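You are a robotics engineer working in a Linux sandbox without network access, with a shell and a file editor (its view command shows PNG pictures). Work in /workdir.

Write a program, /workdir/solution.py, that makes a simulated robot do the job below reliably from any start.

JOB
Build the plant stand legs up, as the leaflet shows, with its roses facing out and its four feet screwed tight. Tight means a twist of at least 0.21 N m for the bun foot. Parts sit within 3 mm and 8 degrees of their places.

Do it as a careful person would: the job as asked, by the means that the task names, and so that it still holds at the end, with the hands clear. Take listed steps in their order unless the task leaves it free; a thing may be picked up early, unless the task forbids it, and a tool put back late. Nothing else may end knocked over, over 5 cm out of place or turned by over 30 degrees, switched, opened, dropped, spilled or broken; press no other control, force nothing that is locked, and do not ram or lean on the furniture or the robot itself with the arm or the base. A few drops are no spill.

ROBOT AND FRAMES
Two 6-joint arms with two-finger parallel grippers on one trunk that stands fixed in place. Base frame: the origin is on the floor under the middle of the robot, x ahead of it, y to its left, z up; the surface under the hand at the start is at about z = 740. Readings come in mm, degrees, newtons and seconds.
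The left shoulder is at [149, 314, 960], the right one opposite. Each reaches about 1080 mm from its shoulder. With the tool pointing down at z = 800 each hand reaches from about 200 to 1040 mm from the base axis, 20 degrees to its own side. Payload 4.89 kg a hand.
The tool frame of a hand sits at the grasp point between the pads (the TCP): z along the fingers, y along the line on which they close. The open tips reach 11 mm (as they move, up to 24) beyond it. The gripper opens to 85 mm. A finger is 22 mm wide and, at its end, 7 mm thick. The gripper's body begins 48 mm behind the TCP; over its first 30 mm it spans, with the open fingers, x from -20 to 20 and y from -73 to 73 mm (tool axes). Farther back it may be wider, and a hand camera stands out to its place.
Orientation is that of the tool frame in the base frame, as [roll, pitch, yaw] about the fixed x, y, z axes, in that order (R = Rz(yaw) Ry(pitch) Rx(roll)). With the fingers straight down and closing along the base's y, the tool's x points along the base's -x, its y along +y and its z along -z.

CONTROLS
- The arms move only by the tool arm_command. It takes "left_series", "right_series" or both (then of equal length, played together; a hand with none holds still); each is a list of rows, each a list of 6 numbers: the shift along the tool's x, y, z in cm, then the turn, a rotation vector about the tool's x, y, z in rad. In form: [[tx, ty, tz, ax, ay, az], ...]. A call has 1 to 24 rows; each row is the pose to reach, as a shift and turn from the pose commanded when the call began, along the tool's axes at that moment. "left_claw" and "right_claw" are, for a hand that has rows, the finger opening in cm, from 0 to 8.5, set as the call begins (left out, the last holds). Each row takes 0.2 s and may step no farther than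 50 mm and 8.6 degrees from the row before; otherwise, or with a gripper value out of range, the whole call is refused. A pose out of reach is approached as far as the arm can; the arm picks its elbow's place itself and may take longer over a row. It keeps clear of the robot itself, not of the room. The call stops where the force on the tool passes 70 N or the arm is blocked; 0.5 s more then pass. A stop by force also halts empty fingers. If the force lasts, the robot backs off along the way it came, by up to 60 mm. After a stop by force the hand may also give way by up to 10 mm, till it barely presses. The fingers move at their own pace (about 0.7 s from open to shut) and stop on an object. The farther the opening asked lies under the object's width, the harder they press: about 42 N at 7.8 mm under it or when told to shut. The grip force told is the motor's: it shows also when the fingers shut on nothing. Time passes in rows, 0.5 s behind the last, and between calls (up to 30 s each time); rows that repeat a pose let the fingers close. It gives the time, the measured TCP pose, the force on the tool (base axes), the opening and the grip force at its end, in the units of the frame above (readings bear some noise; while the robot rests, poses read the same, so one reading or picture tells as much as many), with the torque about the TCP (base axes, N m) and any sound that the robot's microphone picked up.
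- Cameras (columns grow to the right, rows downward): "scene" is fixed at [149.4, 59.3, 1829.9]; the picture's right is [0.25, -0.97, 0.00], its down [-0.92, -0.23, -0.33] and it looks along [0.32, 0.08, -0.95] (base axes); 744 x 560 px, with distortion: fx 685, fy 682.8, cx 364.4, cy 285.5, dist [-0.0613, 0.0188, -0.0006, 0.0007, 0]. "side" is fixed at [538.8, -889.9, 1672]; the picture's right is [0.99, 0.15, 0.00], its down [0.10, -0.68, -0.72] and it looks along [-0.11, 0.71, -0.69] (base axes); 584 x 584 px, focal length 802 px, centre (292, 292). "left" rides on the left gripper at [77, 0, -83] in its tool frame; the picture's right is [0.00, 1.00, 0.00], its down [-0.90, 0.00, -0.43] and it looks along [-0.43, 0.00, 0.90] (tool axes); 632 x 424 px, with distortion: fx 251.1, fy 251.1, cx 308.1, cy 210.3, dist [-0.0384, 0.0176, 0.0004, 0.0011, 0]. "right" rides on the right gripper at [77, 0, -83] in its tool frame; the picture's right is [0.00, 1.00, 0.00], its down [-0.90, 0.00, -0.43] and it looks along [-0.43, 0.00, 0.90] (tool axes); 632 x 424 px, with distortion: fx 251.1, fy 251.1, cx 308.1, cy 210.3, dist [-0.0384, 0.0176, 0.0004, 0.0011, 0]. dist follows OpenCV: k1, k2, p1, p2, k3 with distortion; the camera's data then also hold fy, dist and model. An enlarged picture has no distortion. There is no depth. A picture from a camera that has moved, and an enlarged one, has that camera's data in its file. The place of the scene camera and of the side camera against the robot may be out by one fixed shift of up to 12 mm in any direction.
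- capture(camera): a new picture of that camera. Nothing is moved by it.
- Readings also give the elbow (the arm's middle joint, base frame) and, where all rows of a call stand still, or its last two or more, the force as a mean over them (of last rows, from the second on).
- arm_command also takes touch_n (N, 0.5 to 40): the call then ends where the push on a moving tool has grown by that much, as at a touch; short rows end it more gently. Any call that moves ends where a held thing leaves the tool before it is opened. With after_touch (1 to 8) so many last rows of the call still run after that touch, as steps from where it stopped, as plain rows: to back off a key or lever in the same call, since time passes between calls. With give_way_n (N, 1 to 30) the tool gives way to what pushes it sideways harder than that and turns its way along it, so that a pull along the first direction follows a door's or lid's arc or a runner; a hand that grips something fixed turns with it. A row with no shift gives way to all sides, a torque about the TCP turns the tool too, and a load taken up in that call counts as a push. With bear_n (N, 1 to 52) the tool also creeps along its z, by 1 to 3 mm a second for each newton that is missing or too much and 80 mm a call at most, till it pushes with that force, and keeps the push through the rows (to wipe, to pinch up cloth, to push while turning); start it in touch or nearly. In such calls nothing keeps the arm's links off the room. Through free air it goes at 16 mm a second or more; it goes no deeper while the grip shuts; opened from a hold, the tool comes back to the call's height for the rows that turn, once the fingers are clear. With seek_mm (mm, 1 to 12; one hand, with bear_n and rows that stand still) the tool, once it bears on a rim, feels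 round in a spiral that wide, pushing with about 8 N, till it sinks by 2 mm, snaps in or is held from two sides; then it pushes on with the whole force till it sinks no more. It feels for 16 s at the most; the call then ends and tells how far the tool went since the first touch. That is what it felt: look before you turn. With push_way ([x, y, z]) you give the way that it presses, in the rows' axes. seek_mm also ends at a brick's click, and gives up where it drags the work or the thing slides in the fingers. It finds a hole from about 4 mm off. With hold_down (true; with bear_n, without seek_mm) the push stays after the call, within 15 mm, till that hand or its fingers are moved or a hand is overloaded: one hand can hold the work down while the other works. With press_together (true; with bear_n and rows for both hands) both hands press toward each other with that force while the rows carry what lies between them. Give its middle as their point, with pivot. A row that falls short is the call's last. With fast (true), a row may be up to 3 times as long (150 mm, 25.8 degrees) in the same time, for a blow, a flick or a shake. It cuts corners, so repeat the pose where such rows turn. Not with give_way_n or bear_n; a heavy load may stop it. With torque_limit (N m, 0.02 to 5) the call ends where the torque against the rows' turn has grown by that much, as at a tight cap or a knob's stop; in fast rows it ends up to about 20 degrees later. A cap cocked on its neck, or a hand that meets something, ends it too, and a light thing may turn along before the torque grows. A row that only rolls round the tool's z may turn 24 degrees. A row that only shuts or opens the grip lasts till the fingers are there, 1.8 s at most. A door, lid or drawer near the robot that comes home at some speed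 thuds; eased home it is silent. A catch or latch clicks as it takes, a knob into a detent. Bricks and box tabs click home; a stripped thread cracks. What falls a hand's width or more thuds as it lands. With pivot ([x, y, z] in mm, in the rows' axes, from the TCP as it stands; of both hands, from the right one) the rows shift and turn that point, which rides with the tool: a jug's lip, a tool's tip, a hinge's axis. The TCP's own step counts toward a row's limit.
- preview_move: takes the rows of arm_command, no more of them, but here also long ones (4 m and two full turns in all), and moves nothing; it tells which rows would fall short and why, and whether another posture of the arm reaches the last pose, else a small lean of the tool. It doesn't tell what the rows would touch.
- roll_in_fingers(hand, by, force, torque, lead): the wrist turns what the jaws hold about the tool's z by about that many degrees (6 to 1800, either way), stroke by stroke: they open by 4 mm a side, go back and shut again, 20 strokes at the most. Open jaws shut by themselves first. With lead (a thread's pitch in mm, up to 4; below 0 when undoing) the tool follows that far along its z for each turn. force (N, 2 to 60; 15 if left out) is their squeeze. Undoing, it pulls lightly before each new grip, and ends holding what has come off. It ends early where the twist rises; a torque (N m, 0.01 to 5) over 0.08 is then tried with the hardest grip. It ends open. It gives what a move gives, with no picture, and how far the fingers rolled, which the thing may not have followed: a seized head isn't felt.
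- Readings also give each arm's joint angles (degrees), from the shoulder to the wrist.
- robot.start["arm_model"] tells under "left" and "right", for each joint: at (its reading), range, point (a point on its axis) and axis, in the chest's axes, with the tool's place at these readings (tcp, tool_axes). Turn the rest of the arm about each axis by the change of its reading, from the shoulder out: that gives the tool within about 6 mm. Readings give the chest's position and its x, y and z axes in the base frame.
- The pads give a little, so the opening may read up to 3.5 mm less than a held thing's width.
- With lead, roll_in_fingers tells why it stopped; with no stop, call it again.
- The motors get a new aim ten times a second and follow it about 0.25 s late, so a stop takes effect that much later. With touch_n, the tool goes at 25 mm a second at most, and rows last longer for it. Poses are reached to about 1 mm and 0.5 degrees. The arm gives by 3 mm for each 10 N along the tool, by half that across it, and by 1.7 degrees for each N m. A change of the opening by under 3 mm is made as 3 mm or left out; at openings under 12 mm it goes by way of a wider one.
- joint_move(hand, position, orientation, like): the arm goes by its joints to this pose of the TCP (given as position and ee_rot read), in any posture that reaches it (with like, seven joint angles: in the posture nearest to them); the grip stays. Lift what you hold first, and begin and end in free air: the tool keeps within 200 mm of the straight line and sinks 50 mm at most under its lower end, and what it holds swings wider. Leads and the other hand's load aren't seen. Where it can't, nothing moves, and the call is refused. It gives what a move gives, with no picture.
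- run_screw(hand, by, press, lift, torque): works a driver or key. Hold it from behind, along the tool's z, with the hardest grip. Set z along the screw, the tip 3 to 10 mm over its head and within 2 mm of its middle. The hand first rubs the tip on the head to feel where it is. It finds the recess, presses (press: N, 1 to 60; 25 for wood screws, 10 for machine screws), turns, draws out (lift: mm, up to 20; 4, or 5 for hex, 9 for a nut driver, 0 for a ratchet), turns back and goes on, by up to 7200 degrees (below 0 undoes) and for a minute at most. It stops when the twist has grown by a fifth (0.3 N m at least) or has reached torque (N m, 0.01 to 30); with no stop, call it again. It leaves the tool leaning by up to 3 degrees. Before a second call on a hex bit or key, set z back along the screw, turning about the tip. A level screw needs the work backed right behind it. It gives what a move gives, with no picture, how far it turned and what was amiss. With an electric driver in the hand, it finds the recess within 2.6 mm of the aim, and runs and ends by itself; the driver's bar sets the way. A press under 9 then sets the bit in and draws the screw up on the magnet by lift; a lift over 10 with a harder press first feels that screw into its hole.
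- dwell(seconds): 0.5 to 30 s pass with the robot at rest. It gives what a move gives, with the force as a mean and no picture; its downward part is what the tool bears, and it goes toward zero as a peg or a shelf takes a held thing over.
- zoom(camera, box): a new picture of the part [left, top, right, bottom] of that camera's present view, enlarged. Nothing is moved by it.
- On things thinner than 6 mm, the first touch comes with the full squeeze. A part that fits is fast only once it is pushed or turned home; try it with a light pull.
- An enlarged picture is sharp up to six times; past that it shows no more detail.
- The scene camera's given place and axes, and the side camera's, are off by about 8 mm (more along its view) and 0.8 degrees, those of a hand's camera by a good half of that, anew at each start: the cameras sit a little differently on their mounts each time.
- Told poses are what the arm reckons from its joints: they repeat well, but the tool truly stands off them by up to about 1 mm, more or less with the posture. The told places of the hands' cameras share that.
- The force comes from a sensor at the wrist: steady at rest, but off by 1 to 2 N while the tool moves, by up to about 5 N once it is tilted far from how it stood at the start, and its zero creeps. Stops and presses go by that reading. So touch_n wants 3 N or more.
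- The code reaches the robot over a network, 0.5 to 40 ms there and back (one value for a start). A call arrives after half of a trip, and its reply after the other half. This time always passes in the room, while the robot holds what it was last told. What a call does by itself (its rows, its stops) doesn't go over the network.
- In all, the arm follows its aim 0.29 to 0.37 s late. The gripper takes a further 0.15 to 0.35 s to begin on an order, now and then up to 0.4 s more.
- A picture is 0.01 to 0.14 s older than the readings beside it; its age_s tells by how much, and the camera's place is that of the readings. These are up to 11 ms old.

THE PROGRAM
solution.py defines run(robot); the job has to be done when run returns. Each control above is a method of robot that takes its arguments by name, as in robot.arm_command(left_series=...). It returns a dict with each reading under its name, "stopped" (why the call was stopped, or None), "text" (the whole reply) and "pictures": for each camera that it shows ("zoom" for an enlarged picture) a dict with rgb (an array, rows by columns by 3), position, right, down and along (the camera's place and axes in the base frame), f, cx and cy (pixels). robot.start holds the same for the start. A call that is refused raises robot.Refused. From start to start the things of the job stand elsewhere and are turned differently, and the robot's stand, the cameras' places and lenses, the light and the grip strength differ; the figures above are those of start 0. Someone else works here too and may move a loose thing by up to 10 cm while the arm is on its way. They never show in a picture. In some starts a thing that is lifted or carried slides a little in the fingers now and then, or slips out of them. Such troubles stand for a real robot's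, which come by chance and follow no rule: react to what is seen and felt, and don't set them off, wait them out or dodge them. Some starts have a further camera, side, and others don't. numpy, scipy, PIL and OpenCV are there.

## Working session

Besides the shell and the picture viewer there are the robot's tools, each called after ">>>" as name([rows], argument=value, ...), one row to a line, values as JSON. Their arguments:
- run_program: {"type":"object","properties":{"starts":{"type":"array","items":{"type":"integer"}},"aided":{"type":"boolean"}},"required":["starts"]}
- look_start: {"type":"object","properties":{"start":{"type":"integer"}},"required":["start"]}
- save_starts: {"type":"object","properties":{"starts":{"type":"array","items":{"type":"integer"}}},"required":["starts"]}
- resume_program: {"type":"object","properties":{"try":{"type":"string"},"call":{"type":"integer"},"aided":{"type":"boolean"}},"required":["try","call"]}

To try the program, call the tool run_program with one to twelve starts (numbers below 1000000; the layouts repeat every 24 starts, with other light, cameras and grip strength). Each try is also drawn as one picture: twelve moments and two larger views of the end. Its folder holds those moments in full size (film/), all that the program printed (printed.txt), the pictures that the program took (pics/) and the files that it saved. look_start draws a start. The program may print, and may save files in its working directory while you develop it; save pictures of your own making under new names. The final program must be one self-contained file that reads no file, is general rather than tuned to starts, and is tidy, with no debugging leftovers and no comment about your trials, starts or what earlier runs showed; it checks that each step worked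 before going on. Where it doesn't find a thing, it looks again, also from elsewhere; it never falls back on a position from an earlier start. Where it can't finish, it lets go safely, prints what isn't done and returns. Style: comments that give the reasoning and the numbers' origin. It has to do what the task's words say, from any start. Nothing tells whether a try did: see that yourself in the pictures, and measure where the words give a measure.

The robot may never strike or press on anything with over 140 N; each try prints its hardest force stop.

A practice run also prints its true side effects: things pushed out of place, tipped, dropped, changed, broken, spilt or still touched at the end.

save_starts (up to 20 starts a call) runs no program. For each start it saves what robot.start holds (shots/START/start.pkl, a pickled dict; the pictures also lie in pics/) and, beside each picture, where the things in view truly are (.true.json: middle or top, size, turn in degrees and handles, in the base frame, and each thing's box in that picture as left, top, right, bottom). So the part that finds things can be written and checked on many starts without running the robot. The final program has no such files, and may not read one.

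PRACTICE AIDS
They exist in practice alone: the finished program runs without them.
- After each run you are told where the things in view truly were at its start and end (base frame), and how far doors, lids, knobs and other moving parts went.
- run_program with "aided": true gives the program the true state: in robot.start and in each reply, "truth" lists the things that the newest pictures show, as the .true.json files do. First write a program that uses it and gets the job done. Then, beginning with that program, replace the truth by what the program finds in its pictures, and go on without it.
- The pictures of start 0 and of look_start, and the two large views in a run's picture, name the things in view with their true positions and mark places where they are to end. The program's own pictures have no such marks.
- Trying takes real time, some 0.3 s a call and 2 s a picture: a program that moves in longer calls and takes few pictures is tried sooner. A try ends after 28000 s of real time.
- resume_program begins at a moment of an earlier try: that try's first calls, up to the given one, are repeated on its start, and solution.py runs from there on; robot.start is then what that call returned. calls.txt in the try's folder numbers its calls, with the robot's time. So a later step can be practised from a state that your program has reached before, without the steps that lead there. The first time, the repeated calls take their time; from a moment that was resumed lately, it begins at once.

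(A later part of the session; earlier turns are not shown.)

```bash
cd /workdir; ls; wc -l src/*; cat src/00_head.py src/10_geom.py src/20_shapes.py
```

```text
dev
pics
runs
shots
sites
solution.py
src
start0
    17 src/00_head.py
    74 src/10_geom.py
   145 src/20_shapes.py
    68 src/25_parts.py
   268 src/30_vision.py
   221 src/40_arm.py
   154 src/50_rig.py
    92 src/60_bench.py
   324 src/65_survey.py
   113 src/70_site.py
   315 src/75_plan.py
   178 src/80_crew.py
    99 src/85_work.py
   225 src/90_build.py
  2293 total
"""Builds the plant stand legs up, in the leaflet's order.

The scene camera finds the bench and the loose parts; a hand camera then fits each part's edges
just before it is gripped, again in the fingers, and together with the stand just before it goes on.
Lengths are in mm, angles in degrees, forces in N. Poses are 4 x 4 matrices in the base frame.
"""
import copy
import functools
import itertools

import cv2
import numpy as np
from scipy.optimize import differential_evolution
from scipy.spatial.transform import Rotation

cv2.setNumThreads(1)


# ---------------------------------------------------------------- poses

def shift(x=0.0, y=0.0, z=0.0):
    T = np.eye(4)
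    T[:3, 3] = x, y, z
    return T


def turn(axis, degrees):
    i, j = {"x": (1, 2), "y": (2, 0), "z": (0, 1)}[axis]
    c, s = np.cos(np.radians(degrees)), np.sin(np.radians(degrees))
    T = np.eye(4)
    T[i, i], T[i, j], T[j, i], T[j, j] = c, -s, s, c
    return T


def inverse(T):
    U = np.eye(4)
    U[:3, :3] = T[:3, :3].T
    U[:3, 3] = -T[:3, :3].T @ T[:3, 3]
    return U


def apply(T, points):
    return np.asarray(points, float) @ T[:3, :3].T + T[:3, 3]


def from_twist(twist):
    """Pose from a shift and a rotation vector in radians."""
    T = shift(*twist[:3])
    T[:3, :3] = Rotation.from_rotvec(twist[3:]).as_matrix()
    return T


def to_twist(T):
    return np.r_[T[:3, 3], Rotation.from_matrix(T[:3, :3]).as_rotvec()]


def apart(A, B):
    """Distance and angle between two poses."""
    twist = to_twist(inverse(A) @ B)
    return norm(twist[:3]), np.degrees(norm(twist[3:]))


def blend(A, B, share):
    return A @ from_twist(share * to_twist(inverse(A) @ B))


def heading(vector):
    return np.degrees(np.arctan2(vector[1], vector[0]))


def wrap(degrees, period=360.0):
    return (degrees + period / 2) % period - period / 2


def norm(vectors):
    return np.sqrt(np.einsum("...i,...i", vectors, vectors))


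def largest(vectors):
    """The largest of three coordinates; several times as quick as max."""
    return np.maximum(np.maximum(vectors[..., 0], vectors[..., 1]), vectors[..., 2])


def unit(vectors):
    return vectors / np.maximum(norm(vectors), 1e-9)[..., None]


def hand_pose(point, side, lean=0.0):
    """Fingers down at a point, the camera on the heading `side`, the hand leaning toward the camera."""
    return shift(*point) @ turn("z", side) @ turn("y", lean) @ turn("x", 180)


# ---------------------------------------------------------------- shapes

UP = np.array([0.0, 0.0, 1.0])


def box(x0, x1, y0, y1, z0, z1):
    return np.array([[x0, y0, z0], [x1, y1, z1]], float)


def corners(bounds):
    return np.array(list(itertools.product(*np.transpose(bounds))))


def line_marks(a, b, facing, step):
    """Points, tangents and the surface's normal along a line drawn on a surface."""
    a, b = np.array(a, float), np.array(b, float)
    n = max(4, int(norm(b - a) / step))
    points = a + np.outer((np.arange(n) + 0.5) / n, b - a)
    return np.c_[points, np.tile(unit(b - a), (n, 1)), np.tile(facing, (n, 1))]


def ring_marks(x, y, z, radius, facing, n=20):
    t = np.arange(n) * 2 * np.pi / n
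    c, s, o = np.cos(t), np.sin(t), np.zeros(n)
    return np.c_[x + radius * c, y + radius * s, o + z, -s, c, o, o, o, o + facing]


class Shape:
    """A union of boxes and of solids turned about z, with the lines that a camera sees on it.

    A turned solid is (x, y, profile), the profile a list of (z, radius) from the bottom up.
    `hidden` boxes block the view and the way, but their edges are too vague to be fitted.
    """

    def __init__(self, boxes=(), turned=(), marks=(), hidden=(), step=3.0, bevel=0.5):
        self.boxes = np.array(list(boxes) + list(hidden)).reshape(-1, 2, 3)
        self.turned = [(np.array([x, y]), np.array(profile, float)) for x, y, profile in turned]
        self.marks = np.vstack(list(marks) + [np.zeros((0, 9))])
        self.bevel = bevel
        # Points whose convex hulls make up the shape.
        self.pieces = [corners(b) for b in self.boxes]
        self.pieces += [np.vstack([ring_marks(*xy, z, r, 1, 12)[:, :3] for z, r in profile]) for xy, profile in self.turned]
        self.hull = np.vstack(self.pieces)
        self.bounds = np.array([self.hull.min(0), self.hull.max(0)])
        self.middle = self.bounds.mean(0)
        self.radius = norm(self.bounds[1] - self.middle)
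        self.creases = self._find_creases(boxes, step)
        self.flanks, self.rims, self.grooves = self._find_flanks(step), self._find_rims(step, 1), self._find_rims(step, -1)

    def distance(self, points):
        """Signed distance of points from the shape; measured radially on the turned solids."""
        out = np.full(points.shape[:-1], 1e6)
        for low, high in self.boxes:
            d = np.maximum(low - points, points - high)
            out = np.minimum(out, norm(np.maximum(d, 0)) + np.minimum(largest(d), 0))
        for xy, profile in self.turned:
            z = points[..., 2]
            dr = norm(points[..., :2] - xy) - np.interp(z, *profile.T)
            dz = np.maximum(profile[0, 0] - z, z - profile[-1, 0])
            out = np.minimum(out, np.hypot(np.maximum(dr, 0), np.maximum(dz, 0)) + np.minimum(np.maximum(dr, dz), 0))
        return out

    def skin(self, step):
        """Points spread over the surface."""
        points = []
        for low, high in self.boxes:
            ticks = [np.linspace(a, b, int(np.ceil((b - a) / step)) + 1) for a, b in zip(low, high)]
            points.append(np.stack(np.meshgrid(*ticks), -1).reshape(-1, 3))
        for xy, profile in self.turned:
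            for z in np.linspace(profile[0, 0], profile[-1, 0], int(np.ptp(profile[:, 0]) / step) + 2):
                r = np.interp(z, *profile.T)
                points.append(ring_marks(*xy, z, r, 1, int(2 * np.pi * r / step) + 3)[:, :3])
        points = np.vstack(points)
        return points[self.distance(points) > -0.5]

    def _find_creases(self, boxes, step):
        """Points on the boxes' edges that are outer edges of the union: point, tangent, both normals."""
        rows = [np.zeros((0, 12))]
        for b, axis, i, j in itertools.product(boxes, range(3), (0, 1), (0, 1)):
            u, v = (axis + 1) % 3, (axis + 2) % 3
            ends = np.zeros((2, 3))
            ends[:, axis], ends[:, u], ends[:, v] = b[:, axis] + [0.7, -0.7], b[i, u], b[j, v]
            n1, n2 = np.eye(3)[u] * (2 * i - 1), np.eye(3)[v] * (2 * j - 1)
            line = line_marks(*ends, n1, step)
            free = [self.distance(line[:, :3] + 0.2 * (s * n1 + t * n2)) > 0 for s, t in ((1, 1), (1, -1), (-1, 1))]
            rows.append(np.c_[line, np.tile(n2, (len(line), 1))][np.all(free, 0)])
        rows = np.vstack(rows)
        return rows[np.sort(np.unique(np.round(rows[:, :3] / (0.3 * step)), axis=0, return_index=True)[1])]

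    def _find_flanks(self, step):
        """Points along the turned profiles: axis x and y, z, radius, and the normal's r and z parts."""
        rows = [np.zeros((0, 6))]
        for xy, profile in self.turned:
            for a, b in zip(profile[:-1], profile[1:]):
                n = max(1, int(norm(b - a) / step))
                dz, dr = unit(b - a)
                points = a + np.outer((np.arange(n) + 0.5) / n, b - a)
                rows.append(np.c_[np.tile(xy, (n, 1)), points, np.tile([dz, -dr], (n, 1))])
        return np.vstack(rows)

    def _find_rims(self, step, sign):
        """Points round the outer (sign 1) or inner (-1) corners of the turned profiles: point, tangent, both normals."""
        rows = [np.zeros((0, 12))]
        for xy, profile in self.turned:
            slopes = unit(np.diff(np.vstack([[profile[0, 0], 0], profile, [profile[-1, 0], 0]]), axis=0))
            for (z, r), below, above in zip(profile, slopes, slopes[1:]):
                if sign * (below[1] - above[1]) > 0:
                    ring = ring_marks(*xy, z, r, 1, int(2 * np.pi * r / step) + 6)
                    radial = np.cross(ring[:, 3:6], UP)
                    rows.append(np.c_[ring[:, :6], *(dz * radial - dr * UP for dz, dr in (below, above))])
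        return np.vstack(rows)

    def lines(self, eye):
        """Points and tangents of the creases, outlines and marks that face an eye (in the shape's frame)."""
        marks = self.marks[np.sum(unit(eye - self.marks[:, :3]) * self.marks[:, 6:], 1) > 0.15]
        p, tangent, n1, n2 = np.split(self.creases, 4, 1)
        ray = unit(eye - p)
        f1, f2 = np.sum(ray * n1, 1, keepdims=True), np.sum(ray * n2, 1, keepdims=True)
        # A rounded edge shows at its middle when both faces are seen, else where the ray grazes it.
        out = np.where(f1 * f2 > 0, unit(n1 + n2), unit(np.abs(f2) * n1 + np.abs(f1) * n2))
        seen = np.maximum(f1, f2)[:, 0] > 0.05
        found = [marks[:, :6], np.c_[p + self.bevel * (out - n1 - n2), tangent][seen]]
        p, tangent, n1, n2 = np.split(self.grooves, 4, 1)
        found.append(self.grooves[np.minimum(np.sum((eye - p) * n1, 1), np.sum((eye - p) * n2, 1)) > 0, :6])
        # On a turned solid the outline runs where the surface turns away from the eye.
        p, tangent, n1, n2 = np.split(self.rims, 4, 1)
        outline = [self.rims[np.sum((eye - p) * n1, 1) * np.sum((eye - p) * n2, 1) < 0, :6]]
        xy, z, r, nr, nz = self.flanks[:, :2], *self.flanks[:, 2:].T
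        offset = eye[:2] - xy
        cos = (nr * r - nz * (eye[2] - z)) / np.maximum(nr * norm(offset), 1e-9)
        for sign in (1, -1):
            t = np.arctan2(offset[:, 1], offset[:, 0]) + sign * np.arccos(np.clip(cos, -1, 1))
            radial = np.c_[np.cos(t), np.sin(t)]
            p = np.c_[xy + r[:, None] * radial, z]
            outline.append(np.c_[p, unit(np.cross(np.c_[nr[:, None] * radial, nz], eye - p))][np.abs(cos) < 1])
        outline = np.vstack(outline)
        if not len(self.boxes):
            # A bead hardly shows against the same part's paint behind it.
            beyond = outline[:, None, :3] + unit(outline[:, None, :3] - eye) * np.arange(4, 90, 4.0)[:, None]
            outline = outline[self.distance(beyond).min(1) > -0.4]
        found.append(outline)
        found = np.vstack(found)
        return found[:, :3], found[:, 3:]
```

```bash
cd /workdir; cat src/25_parts.py src/40_arm.py src/50_rig.py
```

```text
# ---------------------------------------------------------------- the kit
# Sizes were measured in calibrated hand-camera pictures. Each frame has its origin in the middle of
# the underside, as the part stands in the finished piece.

ROD_PITCH = 72.0        # the rods stand this far from the top's middle, along both of its sides
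BOARD, ROD_TIP = 16.0, 175.0
BLOCK_HEIGHT, APRON_HEIGHT, LEG_HEIGHT, RAIL_HEIGHT, FOOT_HEIGHT = 40.0, 39.0, 95.0, 12.0, 27.0
RAIL_HOLE = ROD_PITCH * 2 ** 0.5
CORNERS = [(-1, -1), (1, -1), (1, 1), (-1, 1)]

STAND = Shape(
    boxes=[box(-100, 100, -100, 100, 0, BOARD)],
    turned=[(ROD_PITCH * x, ROD_PITCH * y, [(BOARD, 3), (ROD_TIP - 1, 3), (ROD_TIP, 2)]) for x, y in CORNERS],
    marks=[line_marks((90 * a[0], 90 * a[1], BOARD), (90 * b[0], 90 * b[1], BOARD), UP, 4)
           for a, b in zip(CORNERS, CORNERS[1:] + CORNERS[:1])]
    + [ring_marks(ROD_PITCH * x, ROD_PITCH * y, ROD_TIP, 2, 1, 10) for x, y in CORNERS],
    step=7, bevel=1.5)

TIPS = Shape(
    turned=[(ROD_PITCH * x, ROD_PITCH * y, [(ROD_TIP - 40, 3), (ROD_TIP - 1, 3), (ROD_TIP, 2)]) for x, y in CORNERS],
    marks=[ring_marks(ROD_PITCH * x, ROD_PITCH * y, ROD_TIP, 2, 1, 12) for x, y in CORNERS], step=1.5)

# The slots, 7.2 wide and 6 deep, open toward +x and +y.
BLOCK = Shape(
    boxes=[box(-16, 10, -16, 10, 0, 40), box(10, 16, -16, -3.6, 0, 40),
           box(-16, -3.6, 10, 16, 0, 40), box(3.6, 16, 3.6, 16, 0, 40)],
    marks=[ring_marks(0, 0, BLOCK_HEIGHT, 3.8, 1), ring_marks(0, 0, 0, 3.8, -1)], step=2)
SLOT_RIMS = Shape(hidden=BLOCK.boxes, marks=[
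    line_marks((*a[::order], BLOCK_HEIGHT), (*b[::order], BLOCK_HEIGHT), UP, 0.8) for order in (1, -1)
    for a, b in (((10, -3), (10, 3)), ((11, -3.6), (15, -3.6)), ((11, 3.6), (15, 3.6)))])

# The rose and two rows of beads stand out on the side toward -y, where they blur the long edges.
APRON = Shape(
    boxes=[box(-55, 55, -6, 6, 0, APRON_HEIGHT), box(-60, 60, -3.1, 3.1, 0, APRON_HEIGHT)],
    hidden=[box(-53, 53, -8, -5, 0, 7), box(-53, 53, -8, -5, 32, APRON_HEIGHT), box(-30, 30, -10, -5, 11, 28)],
    marks=[line_marks((x, -2.5, z), (x, 2.5, z), facing * UP, 1) for x in (-54.5, 54.5) for z, facing in ((APRON_HEIGHT, 1), (0, -1))],
    step=2.5, bevel=0.8)
APRON_BODY = Shape(hidden=APRON.boxes[:1])

LEG = Shape(
    turned=[(0, 0, [(0, 13.6), (1.3, 15), (5.5, 15), (7, 14), (9, 15), (11.8, 15.4), (14.6, 15), (17.3, 13.8), (20, 15),
                    (23, 15.4), (26, 14.8), (29, 13), (36, 14.3), (55, 13.3), (74, 11.7), (77, 10.8), (79.5, 12.4),
                    (82, 12.9), (84.5, 12.4), (87, 11), (93.7, 11), (95, 9.8)])],
    marks=[ring_marks(0, 0, LEG_HEIGHT, 3.9, 1), ring_marks(0, 0, 0, 3.9, -1)])

# The notch, half as deep as the rail, is on top.
RAIL = Shape(
    boxes=[box(-114, -10.3, -10, 10, 0, 12), box(10.3, 114, -10, 10, 0, 12), box(-10.3, 10.3, -10, 10, 0, 5.8)],
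    marks=[ring_marks(side * RAIL_HOLE, 0, z, 3.8, facing)
           for side in (1, -1) for z, facing in ((RAIL_HEIGHT, 1), (0, -1))], step=4)

# The ring on top is the rim of the brown felt pad.
FOOT = Shape(
    turned=[(0, 0, [(0, 9.8), (3, 12.5), (8, 15.7), (17.5, 16.1), (21, 15.2), (24, 13.1), (26.5, 9.4)])],
    marks=[ring_marks(0, 0, 26.5, 8.1, 1, 30), ring_marks(0, 0, 0, 3.5, -1)], step=2.5)

# The two holders that the kit comes on: a board with pegs for legs, a rack with stops for aprons.
PEG_BOARD = Shape(boxes=[box(-60, 60, -60, 60, 0, 9)], step=5,
                  hidden=[box(-3, 3, -3, 3, 9, 31) + [36 * x, 36 * y, 0] for x, y in CORNERS])
RACK = Shape(boxes=[box(-128.2, 128.2, -40, 40, 0, 6)], step=5,
             hidden=[box(-3, 3, -5, 5, 6, 16) + [x + 13 * side, 34 * y, 0] for x in (-105, -35, 35, 105) for side, y in CORNERS])

# An A3 sheet on a board; its frame has x along the lower edge and y up the sheet. It leans 30 degrees back.
LEAFLET = Shape(boxes=[box(-210.5, 210.5, 0, 301, -3, 0)], step=8)
LEAFLET_SLOPE = 60.0
EASEL = Shape(hidden=[box(-210.5, 210.5, 0, 301, -170, 0)])


# ---------------------------------------------------------------- the arms and their room

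HANDS = ("left", "right")
# The beam that carries the arms, and the mast behind it.
TRUNK = Shape(hidden=[box(-140, 165, -555, 555, 700, 800), box(-100, -40, -30, 30, 800, 2000)])


def tip_reach(opening):
    """How far the fingertips lie beyond the TCP: each finger swings on a 57 mm link."""
    return np.sqrt(57.0 ** 2 - (opening / 2 - 5) ** 2) - 32.3


def finger_boxes(opening):
    """Both fingers with their links, and the palm, in the tool frame; measured with the other hand's camera."""
    h, tip = opening / 2, tip_reach(opening)
    elbow = 64.5 + 0.13 * opening
    finger = [box(-11, 11, h, h + 7.5, tip - 38, tip), box(-9, 9, h, h + 14, tip - 45, tip - 6.5),
              box(-15, 15, h + 2, h + 34, tip - 62, tip - 44), box(-19.5, 19.5, h / 2 + 4, h + 12, -90, tip - 52),
              box(-15, 15, h + 15, (h + 34 + elbow) / 2, -80, tip - 58), box(-15, 15, 40, elbow, -98, tip - 76)]
    return finger + [np.sort(b * [1, -1, 1], 0) for b in finger] + [box(-20, 20, -42, 42, -105, -56), box(-3, 3, -42, 42, -56, -48)]


@functools.cache
def hand_skin(opening):
    """Points over the whole hand: fingers, wrist coupling, its plug, and the camera on its stalk."""
    palm, plug = box(-20, 20, -42, 42, -56, -48), box(-57, -33, -18, 18, -126, -84)
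    camera = [box(36, 53, -6, 6, -130, -112), box(53, 70, -6, 6, -122, -104), box(64, 102, -13, 13, -120, -84)]
    return Shape(hidden=finger_boxes(opening) + [palm, plug] + camera, turned=[(0, 0, [(-165, 38), (-101, 38)])]).skin(6)


class Arm:
    """A six-joint arm whose right one mirrors the left; lengths come from the robot's own arm model."""

    def __init__(self, hand, start):
        model = start["arm_model"][hand]
        self.mirror = np.array([1.0, 1.0 if hand == "left" else -1.0, 1.0])
        points = np.array(model["point"]) * self.mirror
        self.base = points[0] + np.array(start["chest position"]) * self.mirror
        sideways = np.array(model["axis"][1]) * self.mirror
        sideways *= -np.sign(sideways @ (points[1] - points[0]))
        self.offsets = (points - points[0]) @ sideways
        flat = points - np.outer(self.offsets, sideways)
        self.upper, self.fore = norm(flat[3] - flat[1]), norm(flat[4] - flat[3])
        self.wrist = abs((points[6] - points[5]) @ (np.array(model["axis"][5]) * self.mirror))
        self.tool = abs((np.array(model["tcp"]) - model["point"][5]) @ np.array(model["axis"][6]))
        self.shoulder = self.base * self.mirror
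        # No fingertip gets farther from the shoulder than this.
        self.reach = np.hypot(self.upper + self.fore + np.hypot(self.wrist, self.tool), self.offsets[5]) + 30
        # Stay off the joints' ends, the stretched elbow and the wrist's two singular angles.
        self.limits = np.delete(np.array(model["range"]), 2, 0) + [6, -6]
        self.limits[2, 0], self.limits[4] = 10, (20, 160)

    def solve(self, T):
        """Joint angles (elbow up) for a tool pose, or None."""
        x, z, tcp = T[:3, 0] * self.mirror, T[:3, 2] * self.mirror, T[:3, 3] * self.mirror
        centre = tcp - self.tool * z - self.base
        radius = np.hypot(*centre[:2])
        if radius < 1.4 * abs(self.offsets[5]):
            return None
        swing = np.arctan2(centre[1], centre[0]) - np.arcsin(self.offsets[5] / radius)
        ahead, side = np.array([[np.cos(swing), np.sin(swing), 0], [-np.sin(swing), np.cos(swing), 0]])
        pitch = np.arctan2(-z @ ahead, -z[2])
        link = np.cos(pitch) * ahead - [0, 0, np.sin(pitch)]
        end = centre - self.wrist * link
        r, h = end @ ahead, end[2]
        cos = (r * r + h * h - self.upper ** 2 - self.fore ** 2) / (2 * self.upper * self.fore)
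        if abs(cos) > 1:
            return None
        bend = np.arccos(cos)
        lift = np.arctan2(r, h) - np.arctan2(self.fore * np.sin(bend), self.upper + self.fore * cos)
        roll = np.arctan2(np.cross(link, x) @ z, -link @ x)
        q = np.degrees([-swing, lift, bend, lift + bend - pitch, np.arccos(np.clip(-z @ side, -1, 1)), roll])
        return q if np.all((q >= self.limits[:, 0]) & (q <= self.limits[:, 1])) else None

    def place(self, Q):
        """Tool poses for rows of joint angles, and balls (x, y, z, radius) that cover the links."""
        swing, lift, bend, dip, fold, roll = np.radians(np.atleast_2d(Q)).T[:, :, None]
        up = np.array([0, 0, 1.0])
        ahead = np.cos(swing) * [1, 0, 0] - np.sin(swing) * [0, 1, 0]
        side = np.cross(up, ahead)
        elbow = self.base + self.upper * (np.sin(lift) * ahead + np.cos(lift) * up)
        end = elbow + self.fore * (np.sin(lift + bend) * ahead + np.cos(lift + bend) * up)
        pitch = lift + bend - dip
        link = np.cos(pitch) * ahead - np.sin(pitch) * up
        z = -np.sin(fold) * (np.sin(pitch) * ahead + np.cos(pitch) * up) - np.cos(fold) * side
        x = -np.cos(roll) * link + np.sin(roll) * np.cross(z, link)
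        knee = end + self.offsets[5] * side
        centre = knee + self.wrist * link
        tcp = centre + self.tool * z
        outer, inner = self.offsets[1] * side, self.offsets[3] * side
        base = self.base + 0 * side
        # Tubes and joint housings from the shoulder out, the radii 3 mm up for the dips between balls; then the hand.
        links = [(base - 130 * up, base + 15 * up, 66, 3), (base, base + 1.15 * outer, 66, 3),
                 (base + outer, elbow + outer, 54, 12), (elbow + 1.15 * outer, elbow + inner, 62, 4),
                 (elbow + inner, end + inner, 42, 15), (end + inner + 25 * side, knee, 43, 7),
                 (knee - 25 * link, centre, 43, 6), (centre - 25 * z, centre + 80 * z, 42, 6),
                 (tcp - 130 * z, tcp - 20 * z, 62, 3), (tcp - 100 * z + 83 * x, tcp - 115 * z + 55 * x, 25, 2)]
        balls = []
        for a, b, radius, n in links:
            middles = (a[:, None] + np.linspace(0, 1, n)[:, None] * (b - a)[:, None]) * self.mirror
            balls.append(np.concatenate([middles, np.full(middles.shape[:2] + (1,), radius)], 2))
        T = np.tile(np.eye(4), (len(x), 1, 1))
        T[:, :3, 0], T[:, :3, 2], T[:, :3, 3] = x * self.mirror, z * self.mirror, tcp * self.mirror
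        T[:, :3, 1] = np.cross(T[:, :3, 2], T[:, :3, 0])
        return T, np.concatenate(balls, 1)


# Slices of the balls that Arm.place gives.
INNER_LINKS, MOVING_LINKS, HAND_BALLS = slice(0, 34), slice(6, 56), slice(56, 61)


def ball_gap(a, b):
    """Least gap between two sets of balls, for each row of the first."""
    return (norm(a[:, :, None, :3] - b[..., None, :, :3]) - a[:, :, None, 3] - b[..., None, :, 3]).min((1, 2))


class Room:
    """What one arm has to keep clear of: solids (shape, pose, margin) and the other arm's balls."""

    def __init__(self, arm, solids, other_arm):
        self.arm, self.other_arm = arm, other_arm
        self.solids = [(shape, inverse(T), margin) for shape, T, margin in solids]

    def gaps(self, Q, skin, enough=25.0):
        """The gap left beyond each obstacle's margin, up to `enough`, for each row of joint angles."""
        T, balls = self.arm.place(Q)
        links = balls[:, MOVING_LINKS]
        gaps = np.full((len(self.solids) + 2, len(T)), enough)
        gaps[-1] = ball_gap(balls[:, 6:], self.other_arm) - 30
        gaps[-2] = ball_gap(balls[:, HAND_BALLS], balls[:, INNER_LINKS])
        middle = np.array([15.0, 0.0, -70.0])
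        spread = norm(skin - middle).max()
        middles = T[:, :3, :3] @ middle + T[:, :3, 3]
        for gap, (shape, U, margin) in zip(gaps, self.solids):
            for points, radii, rows in self._near(shape, U, margin + enough, T, skin, middles, spread, links):
                np.minimum.at(gap, rows, shape.distance(points) - radii - margin)
        return np.minimum(gaps.T, enough)

    @staticmethod
    def _near(shape, U, reach, T, skin, middles, spread, links):
        """The points of hand and links that come near a solid, in its frame, with radii and rows."""
        def outside(points):
            return largest(np.abs(points - shape.middle) - (shape.bounds[1] - shape.middle))

        points = apply(U, links[..., :3])
        near = outside(points) < links[..., 3] + reach
        if near.any():
            yield points[near], links[..., 3][near], np.nonzero(near)[0]
        rows = np.flatnonzero(outside(apply(U, middles)) < spread + reach)
        if len(rows):
            local = U @ T[rows]
            points = skin @ local[:, :3, :3].transpose(0, 2, 1) + local[:, None, :3, 3]
            near = outside(points) < reach
            if near.any():
                yield points[near], 0.0, rows[np.nonzero(near)[0]]

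    def gap_along(self, poses, skin, enough=8.0):
        """Least gap at these tool poses; far below zero where the arm cannot take one of them."""
        Q = [self.arm.solve(T) for T in poses]
        if any(q is None for q in Q):
            return -1000.0
        return self.gaps(np.array(Q), skin, enough).min()

    def is_free(self, a, b, skin, margin):
        """Whether the straight way between two sets of joint angles keeps the margin."""
        n = int(np.abs(b - a) @ [12, 12, 9, 5, 4, 2] / 12) + 2
        Q = np.linspace(a, b, n)
        return all(np.all(self.gaps(Q[k::4], skin, 13.0) >= margin) for k in (2, 0, 1, 3) if k < n)

    def route(self, start, goal, skin, thorough=True):
        """Joint angles to pass through from start to goal, or None."""
        ends = np.array([start, goal])
        # Keep 12 mm in hand; where an end of the way is nearer to an obstacle, come no nearer than that.
        margin = np.minimum(12.0, self.gaps(ends, skin).min(0) - 0.5)
        if self.is_free(start, goal, skin, margin):
            return [start, goal]
        # Next simplest is up, across and down; near full stretch the arm has to draw in as it rises.
        tools = self.arm.place(ends)[0]
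        inward = unit((self.arm.shoulder - tools[:, :3, 3]) * [1, 1, 0])
        for rise, draw in itertools.product((0, 40, 80, 130, 190), (0, 70, 160)):
            top = tools[:, 2, 3].max() + rise
            raised = [self.arm.solve(shift(*draw * d + [0, 0, top - T[2, 3]]) @ T) for T, d in zip(tools, inward)]
            if all(q is not None for q in raised):
                way = [start, *raised, goal]
                if all(self.is_free(a, b, skin, margin) for a, b in zip(way, way[1:])):
                    return self._shorten(way, skin, margin)
        way = self._grow_trees(start, goal, skin, margin) if thorough else None
        return way and self._shorten(way, skin, margin)

    def _shorten(self, way, skin, margin):
        short, at = [way[0]], 0
        while at < len(way) - 1:
            at = next(k for k in range(len(way) - 1, at, -1) if k == at + 1 or self.is_free(way[at], way[k], skin, margin))
            short.append(way[at])
        return short

    def _grow_trees(self, start, goal, skin, margin):
        """Random trees from both ends, over postures in which the fingers still point downward."""
        random = np.random.default_rng(0)
        trees = [[[start]], [[goal]]]
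        low, high = np.minimum(start, goal), np.maximum(start, goal)
        slack = np.array([30, 35, 40, 50, 30, 60])
        low, high = np.maximum(low - slack, self.arm.limits[:, 0]), np.minimum(high + slack, self.arm.limits[:, 1])
        for k in range(600):
            aim = random.uniform(low, high)
            if abs(aim[1] + aim[2] - aim[3]) > 60:
                continue
            reached = []
            for tree, stride in ((trees[k % 2], 25), (trees[1 - k % 2], 400)):
                branch = min(tree, key=lambda b: norm(b[-1] - aim))
                aim = branch[-1] + (aim - branch[-1]) * min(1, stride / norm(aim - branch[-1]))
                if not self.is_free(branch[-1], aim, skin, margin):
                    break
                tree.append(branch + [aim])
                reached.append(tree[-1])
            if len(reached) == 2:
                first, second = reached[::-1] if k % 2 else reached
                return first + second[-2::-1]
        return None



# ---------------------------------------------------------------- commanding the robot

class Trouble(Exception):
    """A step did not go as planned."""


class Rig:
    """The robot's controls, with the last readings and each hand's commanded pose."""

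    def __init__(self, robot):
        self.robot, self.reading = robot, dict(robot.start)
        self.arms = {hand: Arm(hand, robot.start) for hand in HANDS}
        self.aim = {hand: self.pose(hand) for hand in HANDS}
        self.mounts = {camera: np.eye(4) for camera in HANDS + ("scene",)}
        self.lenses = {camera: View(camera, robot.start["pictures"][camera], self.mounts) for camera in self.mounts}
        # Where each hand's camera is told to sit in the tool frame.
        self.seats = {hand: inverse(self.aim[hand]) @ self.lenses[hand].told for hand in HANDS}

    def pose(self, hand):
        T = shift(*self.reading[hand + "_position"])
        T[:3, :3] = Rotation.from_euler("xyz", self.reading[hand + "_ee_rot"], degrees=True).as_matrix()
        return T

    def joints(self, hand):
        # The third of the seven angles belongs to a joint that this arm doesn't have.
        return np.delete(self.reading[hand + "_joint angles"], 2)

    def opening(self, hand):
        return self.reading[hand + "_opening"]

    def force(self, hand):
        return np.array(self.reading[hand + "_ft_force"])

    def balls(self, hand):
        return self.arms[hand].place(self.joints(hand))[1][0]

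    def call(self, control, **arguments):
        reply = getattr(self.robot, control)(**arguments)
        self.reading.update(reply)
        return reply

    def play(self, hand, poses, opening=None, **options):
        """Pass through tool poses; gives the reason for a stop, or None."""
        # A call takes 24 rows; 21 rows of 8 degrees keep its rotation vectors under half a turn.
        for first in range(0, len(poses), 21):
            rows = poses[first:first + 21]
            arguments = {hand + "_series": [(to_twist(inverse(self.aim[hand]) @ T) / [10, 10, 10, 1, 1, 1]).tolist() for T in rows]}
            if opening is not None:
                arguments[hand + "_claw"] = float(opening) / 10
            stopped = self.call("arm_command", **arguments, **options)["stopped"]
            # The arm follows its aim to about 1 mm; after a stop or a larger miss, go on from where it is.
            miss, twist = apart(rows[-1], self.pose(hand))
            self.aim[hand] = self.pose(hand) if stopped or miss > 2.5 or twist > 1.5 else rows[-1]
            if stopped:
                return stopped
            if miss > 8 or twist > 5:
                return "fell short"
        return None

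    def glide(self, hand, goal, stride=25.0, **options):
        """Move the tool in a straight line; gives the reason for a stop, or None."""
        start = self.aim[hand]
        distance, angle = apart(start, goal)
        n = int(max(distance / stride, angle / 7.5)) + 1
        return self.play(hand, [blend(start, goal, (k + 1) / n) for k in range(n)], **options)

    def grip(self, hand, opening):
        """Open or shut the fingers and wait for them; gives the opening reached."""
        self.play(hand, [self.aim[hand]], opening)
        for _ in range(4):
            before = self.opening(hand)
            self.play(hand, [self.aim[hand]])
            if abs(self.opening(hand) - before) < 0.5:
                break
        return self.opening(hand)

    def follow(self, hand, way, goal, opening=None):
        """Go through a list of joint angles and end at the pose that the last of them stands for."""
        Q = np.vstack([np.linspace(a, b, int(np.abs(b - a).max() * 2) + 2) for a, b in zip(way, way[1:])])
        poses = self.arms[hand].place(Q)[0]
        # Rows of at most 38 mm and 7.5 degrees, and a short first and last one for a soft start and stop.
        steps = np.array([apart(A, B) for A, B in zip(poses, poses[1:])])
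        progress = np.r_[0, np.cumsum(np.maximum((steps / [34, 6.5]).max(1), np.abs(np.diff(Q, axis=0)).max(1) / 8))]
        n = int(progress[-1]) + 1
        marks = (np.arange(n) + 0.5) / n * progress[-1]
        rows = [poses[k] for k in np.searchsorted(progress, marks)]
        stopped = self.play(hand, rows + [goal], opening)
        if stopped:
            raise Trouble(f"the {hand} arm stopped on its way: {stopped}")

    def lens(self, camera, tool=None):
        """The camera's whole view, without a new picture; a hand's camera as it is with the tool there."""
        view = self.lenses[camera]
        if camera in HANDS:
            view.told = (self.pose(camera) if tool is None else tool) @ self.seats[camera]
        return view

    def look(self, camera, points=None):
        """A new picture: the whole view, or enlarged so that it just holds these points."""
        if points is None:
            picture = self.robot.capture(camera=camera)["pictures"][camera]
        else:
            lens = self.lens(camera)
            size = np.array(lens.rgb.shape[1::-1], float)
            uv = np.clip(lens.project(points), 0, size)
            # Pictures gain no detail beyond six times.
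            half = size / 2 * np.clip((np.ptp(uv, axis=0) / size).max(), 1 / 6, 1)
            middle = np.clip((uv.min(0) + uv.max(0)) / 2, half, size - half)
            picture = self._zoom(camera, middle - half, middle + half)
        return self._view(camera, picture)

    def _view(self, camera, picture):
        """A picture's view, with the parts of the robot that are in the way marked."""
        view = View(camera, picture, self.mounts)
        if camera in HANDS:
            view.tool = view.told @ inverse(self.seats[camera])
            view.cover_fingers(self.opening(camera), 1.5)
        else:
            for ball in np.vstack([self.balls(hand) for hand in HANDS]):
                view.cover(ball[:3] + ring_marks(0, 0, 0, ball[3] + 12, 1, 12)[:, :3] @ view.pose[:3, :3].T)
        return view

    def _zoom(self, camera, low, high):
        return self.robot.zoom(camera=camera, box=np.r_[low, high].tolist())["pictures"]["zoom"]

    def mosaic(self, points, zoom=2.6):
        """One large scene picture, pieced together from enlarged ones that cover these points."""
        lens = self.lens("scene")
        size = np.array(lens.rgb.shape[1::-1], float)
        uv = lens.project(points[lens.shows(points, 0)])
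        low, high = np.maximum(uv.min(0) - 10, 0), np.minimum(uv.max(0) + 10, size)
        tile = size / zoom
        counts = np.ceil((high - low) / (tile - 8)).astype(int)
        canvas = None
        for corner in itertools.product(*(np.linspace(a, b, n) for a, b, n in zip(low, high - tile, counts))):
            corner = np.clip(corner, 0, size - tile)
            if not np.any(np.all((uv > corner) & (uv < corner + tile), 1)):
                continue
            piece = self._zoom("scene", corner, corner + tile)
            if canvas is None:
                # Enlarged pictures share the camera's axes, so they differ only by scale and shift.
                centre = (lens.centre - low + 12) * zoom
                canvas = dict(piece, f=lens.focal[0] * zoom, cx=centre[0], cy=centre[1])
                canvas["open"] = np.zeros(((high - low + 24) * zoom).astype(int)[::-1], np.uint8)
                canvas["rgb"] = np.zeros(canvas["open"].shape + (3,), np.uint8)
            scale = canvas["f"] / piece["f"]
            offset = centre - 0.5 - scale * (np.array([piece["cx"], piece["cy"]]) - 0.5)
            for layer, content in (("rgb", piece["rgb"]), ("open", np.ones(piece["rgb"].shape[:2], np.uint8))):
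                cv2.warpAffine(np.ascontiguousarray(content), np.c_[scale * np.eye(2), offset], canvas["open"].shape[::-1],
                               canvas[layer], cv2.INTER_LINEAR, cv2.BORDER_TRANSPARENT)
        canvas["open"] = cv2.erode(canvas["open"], np.ones((9, 9), np.uint8))
        return self._view("scene", canvas)
```

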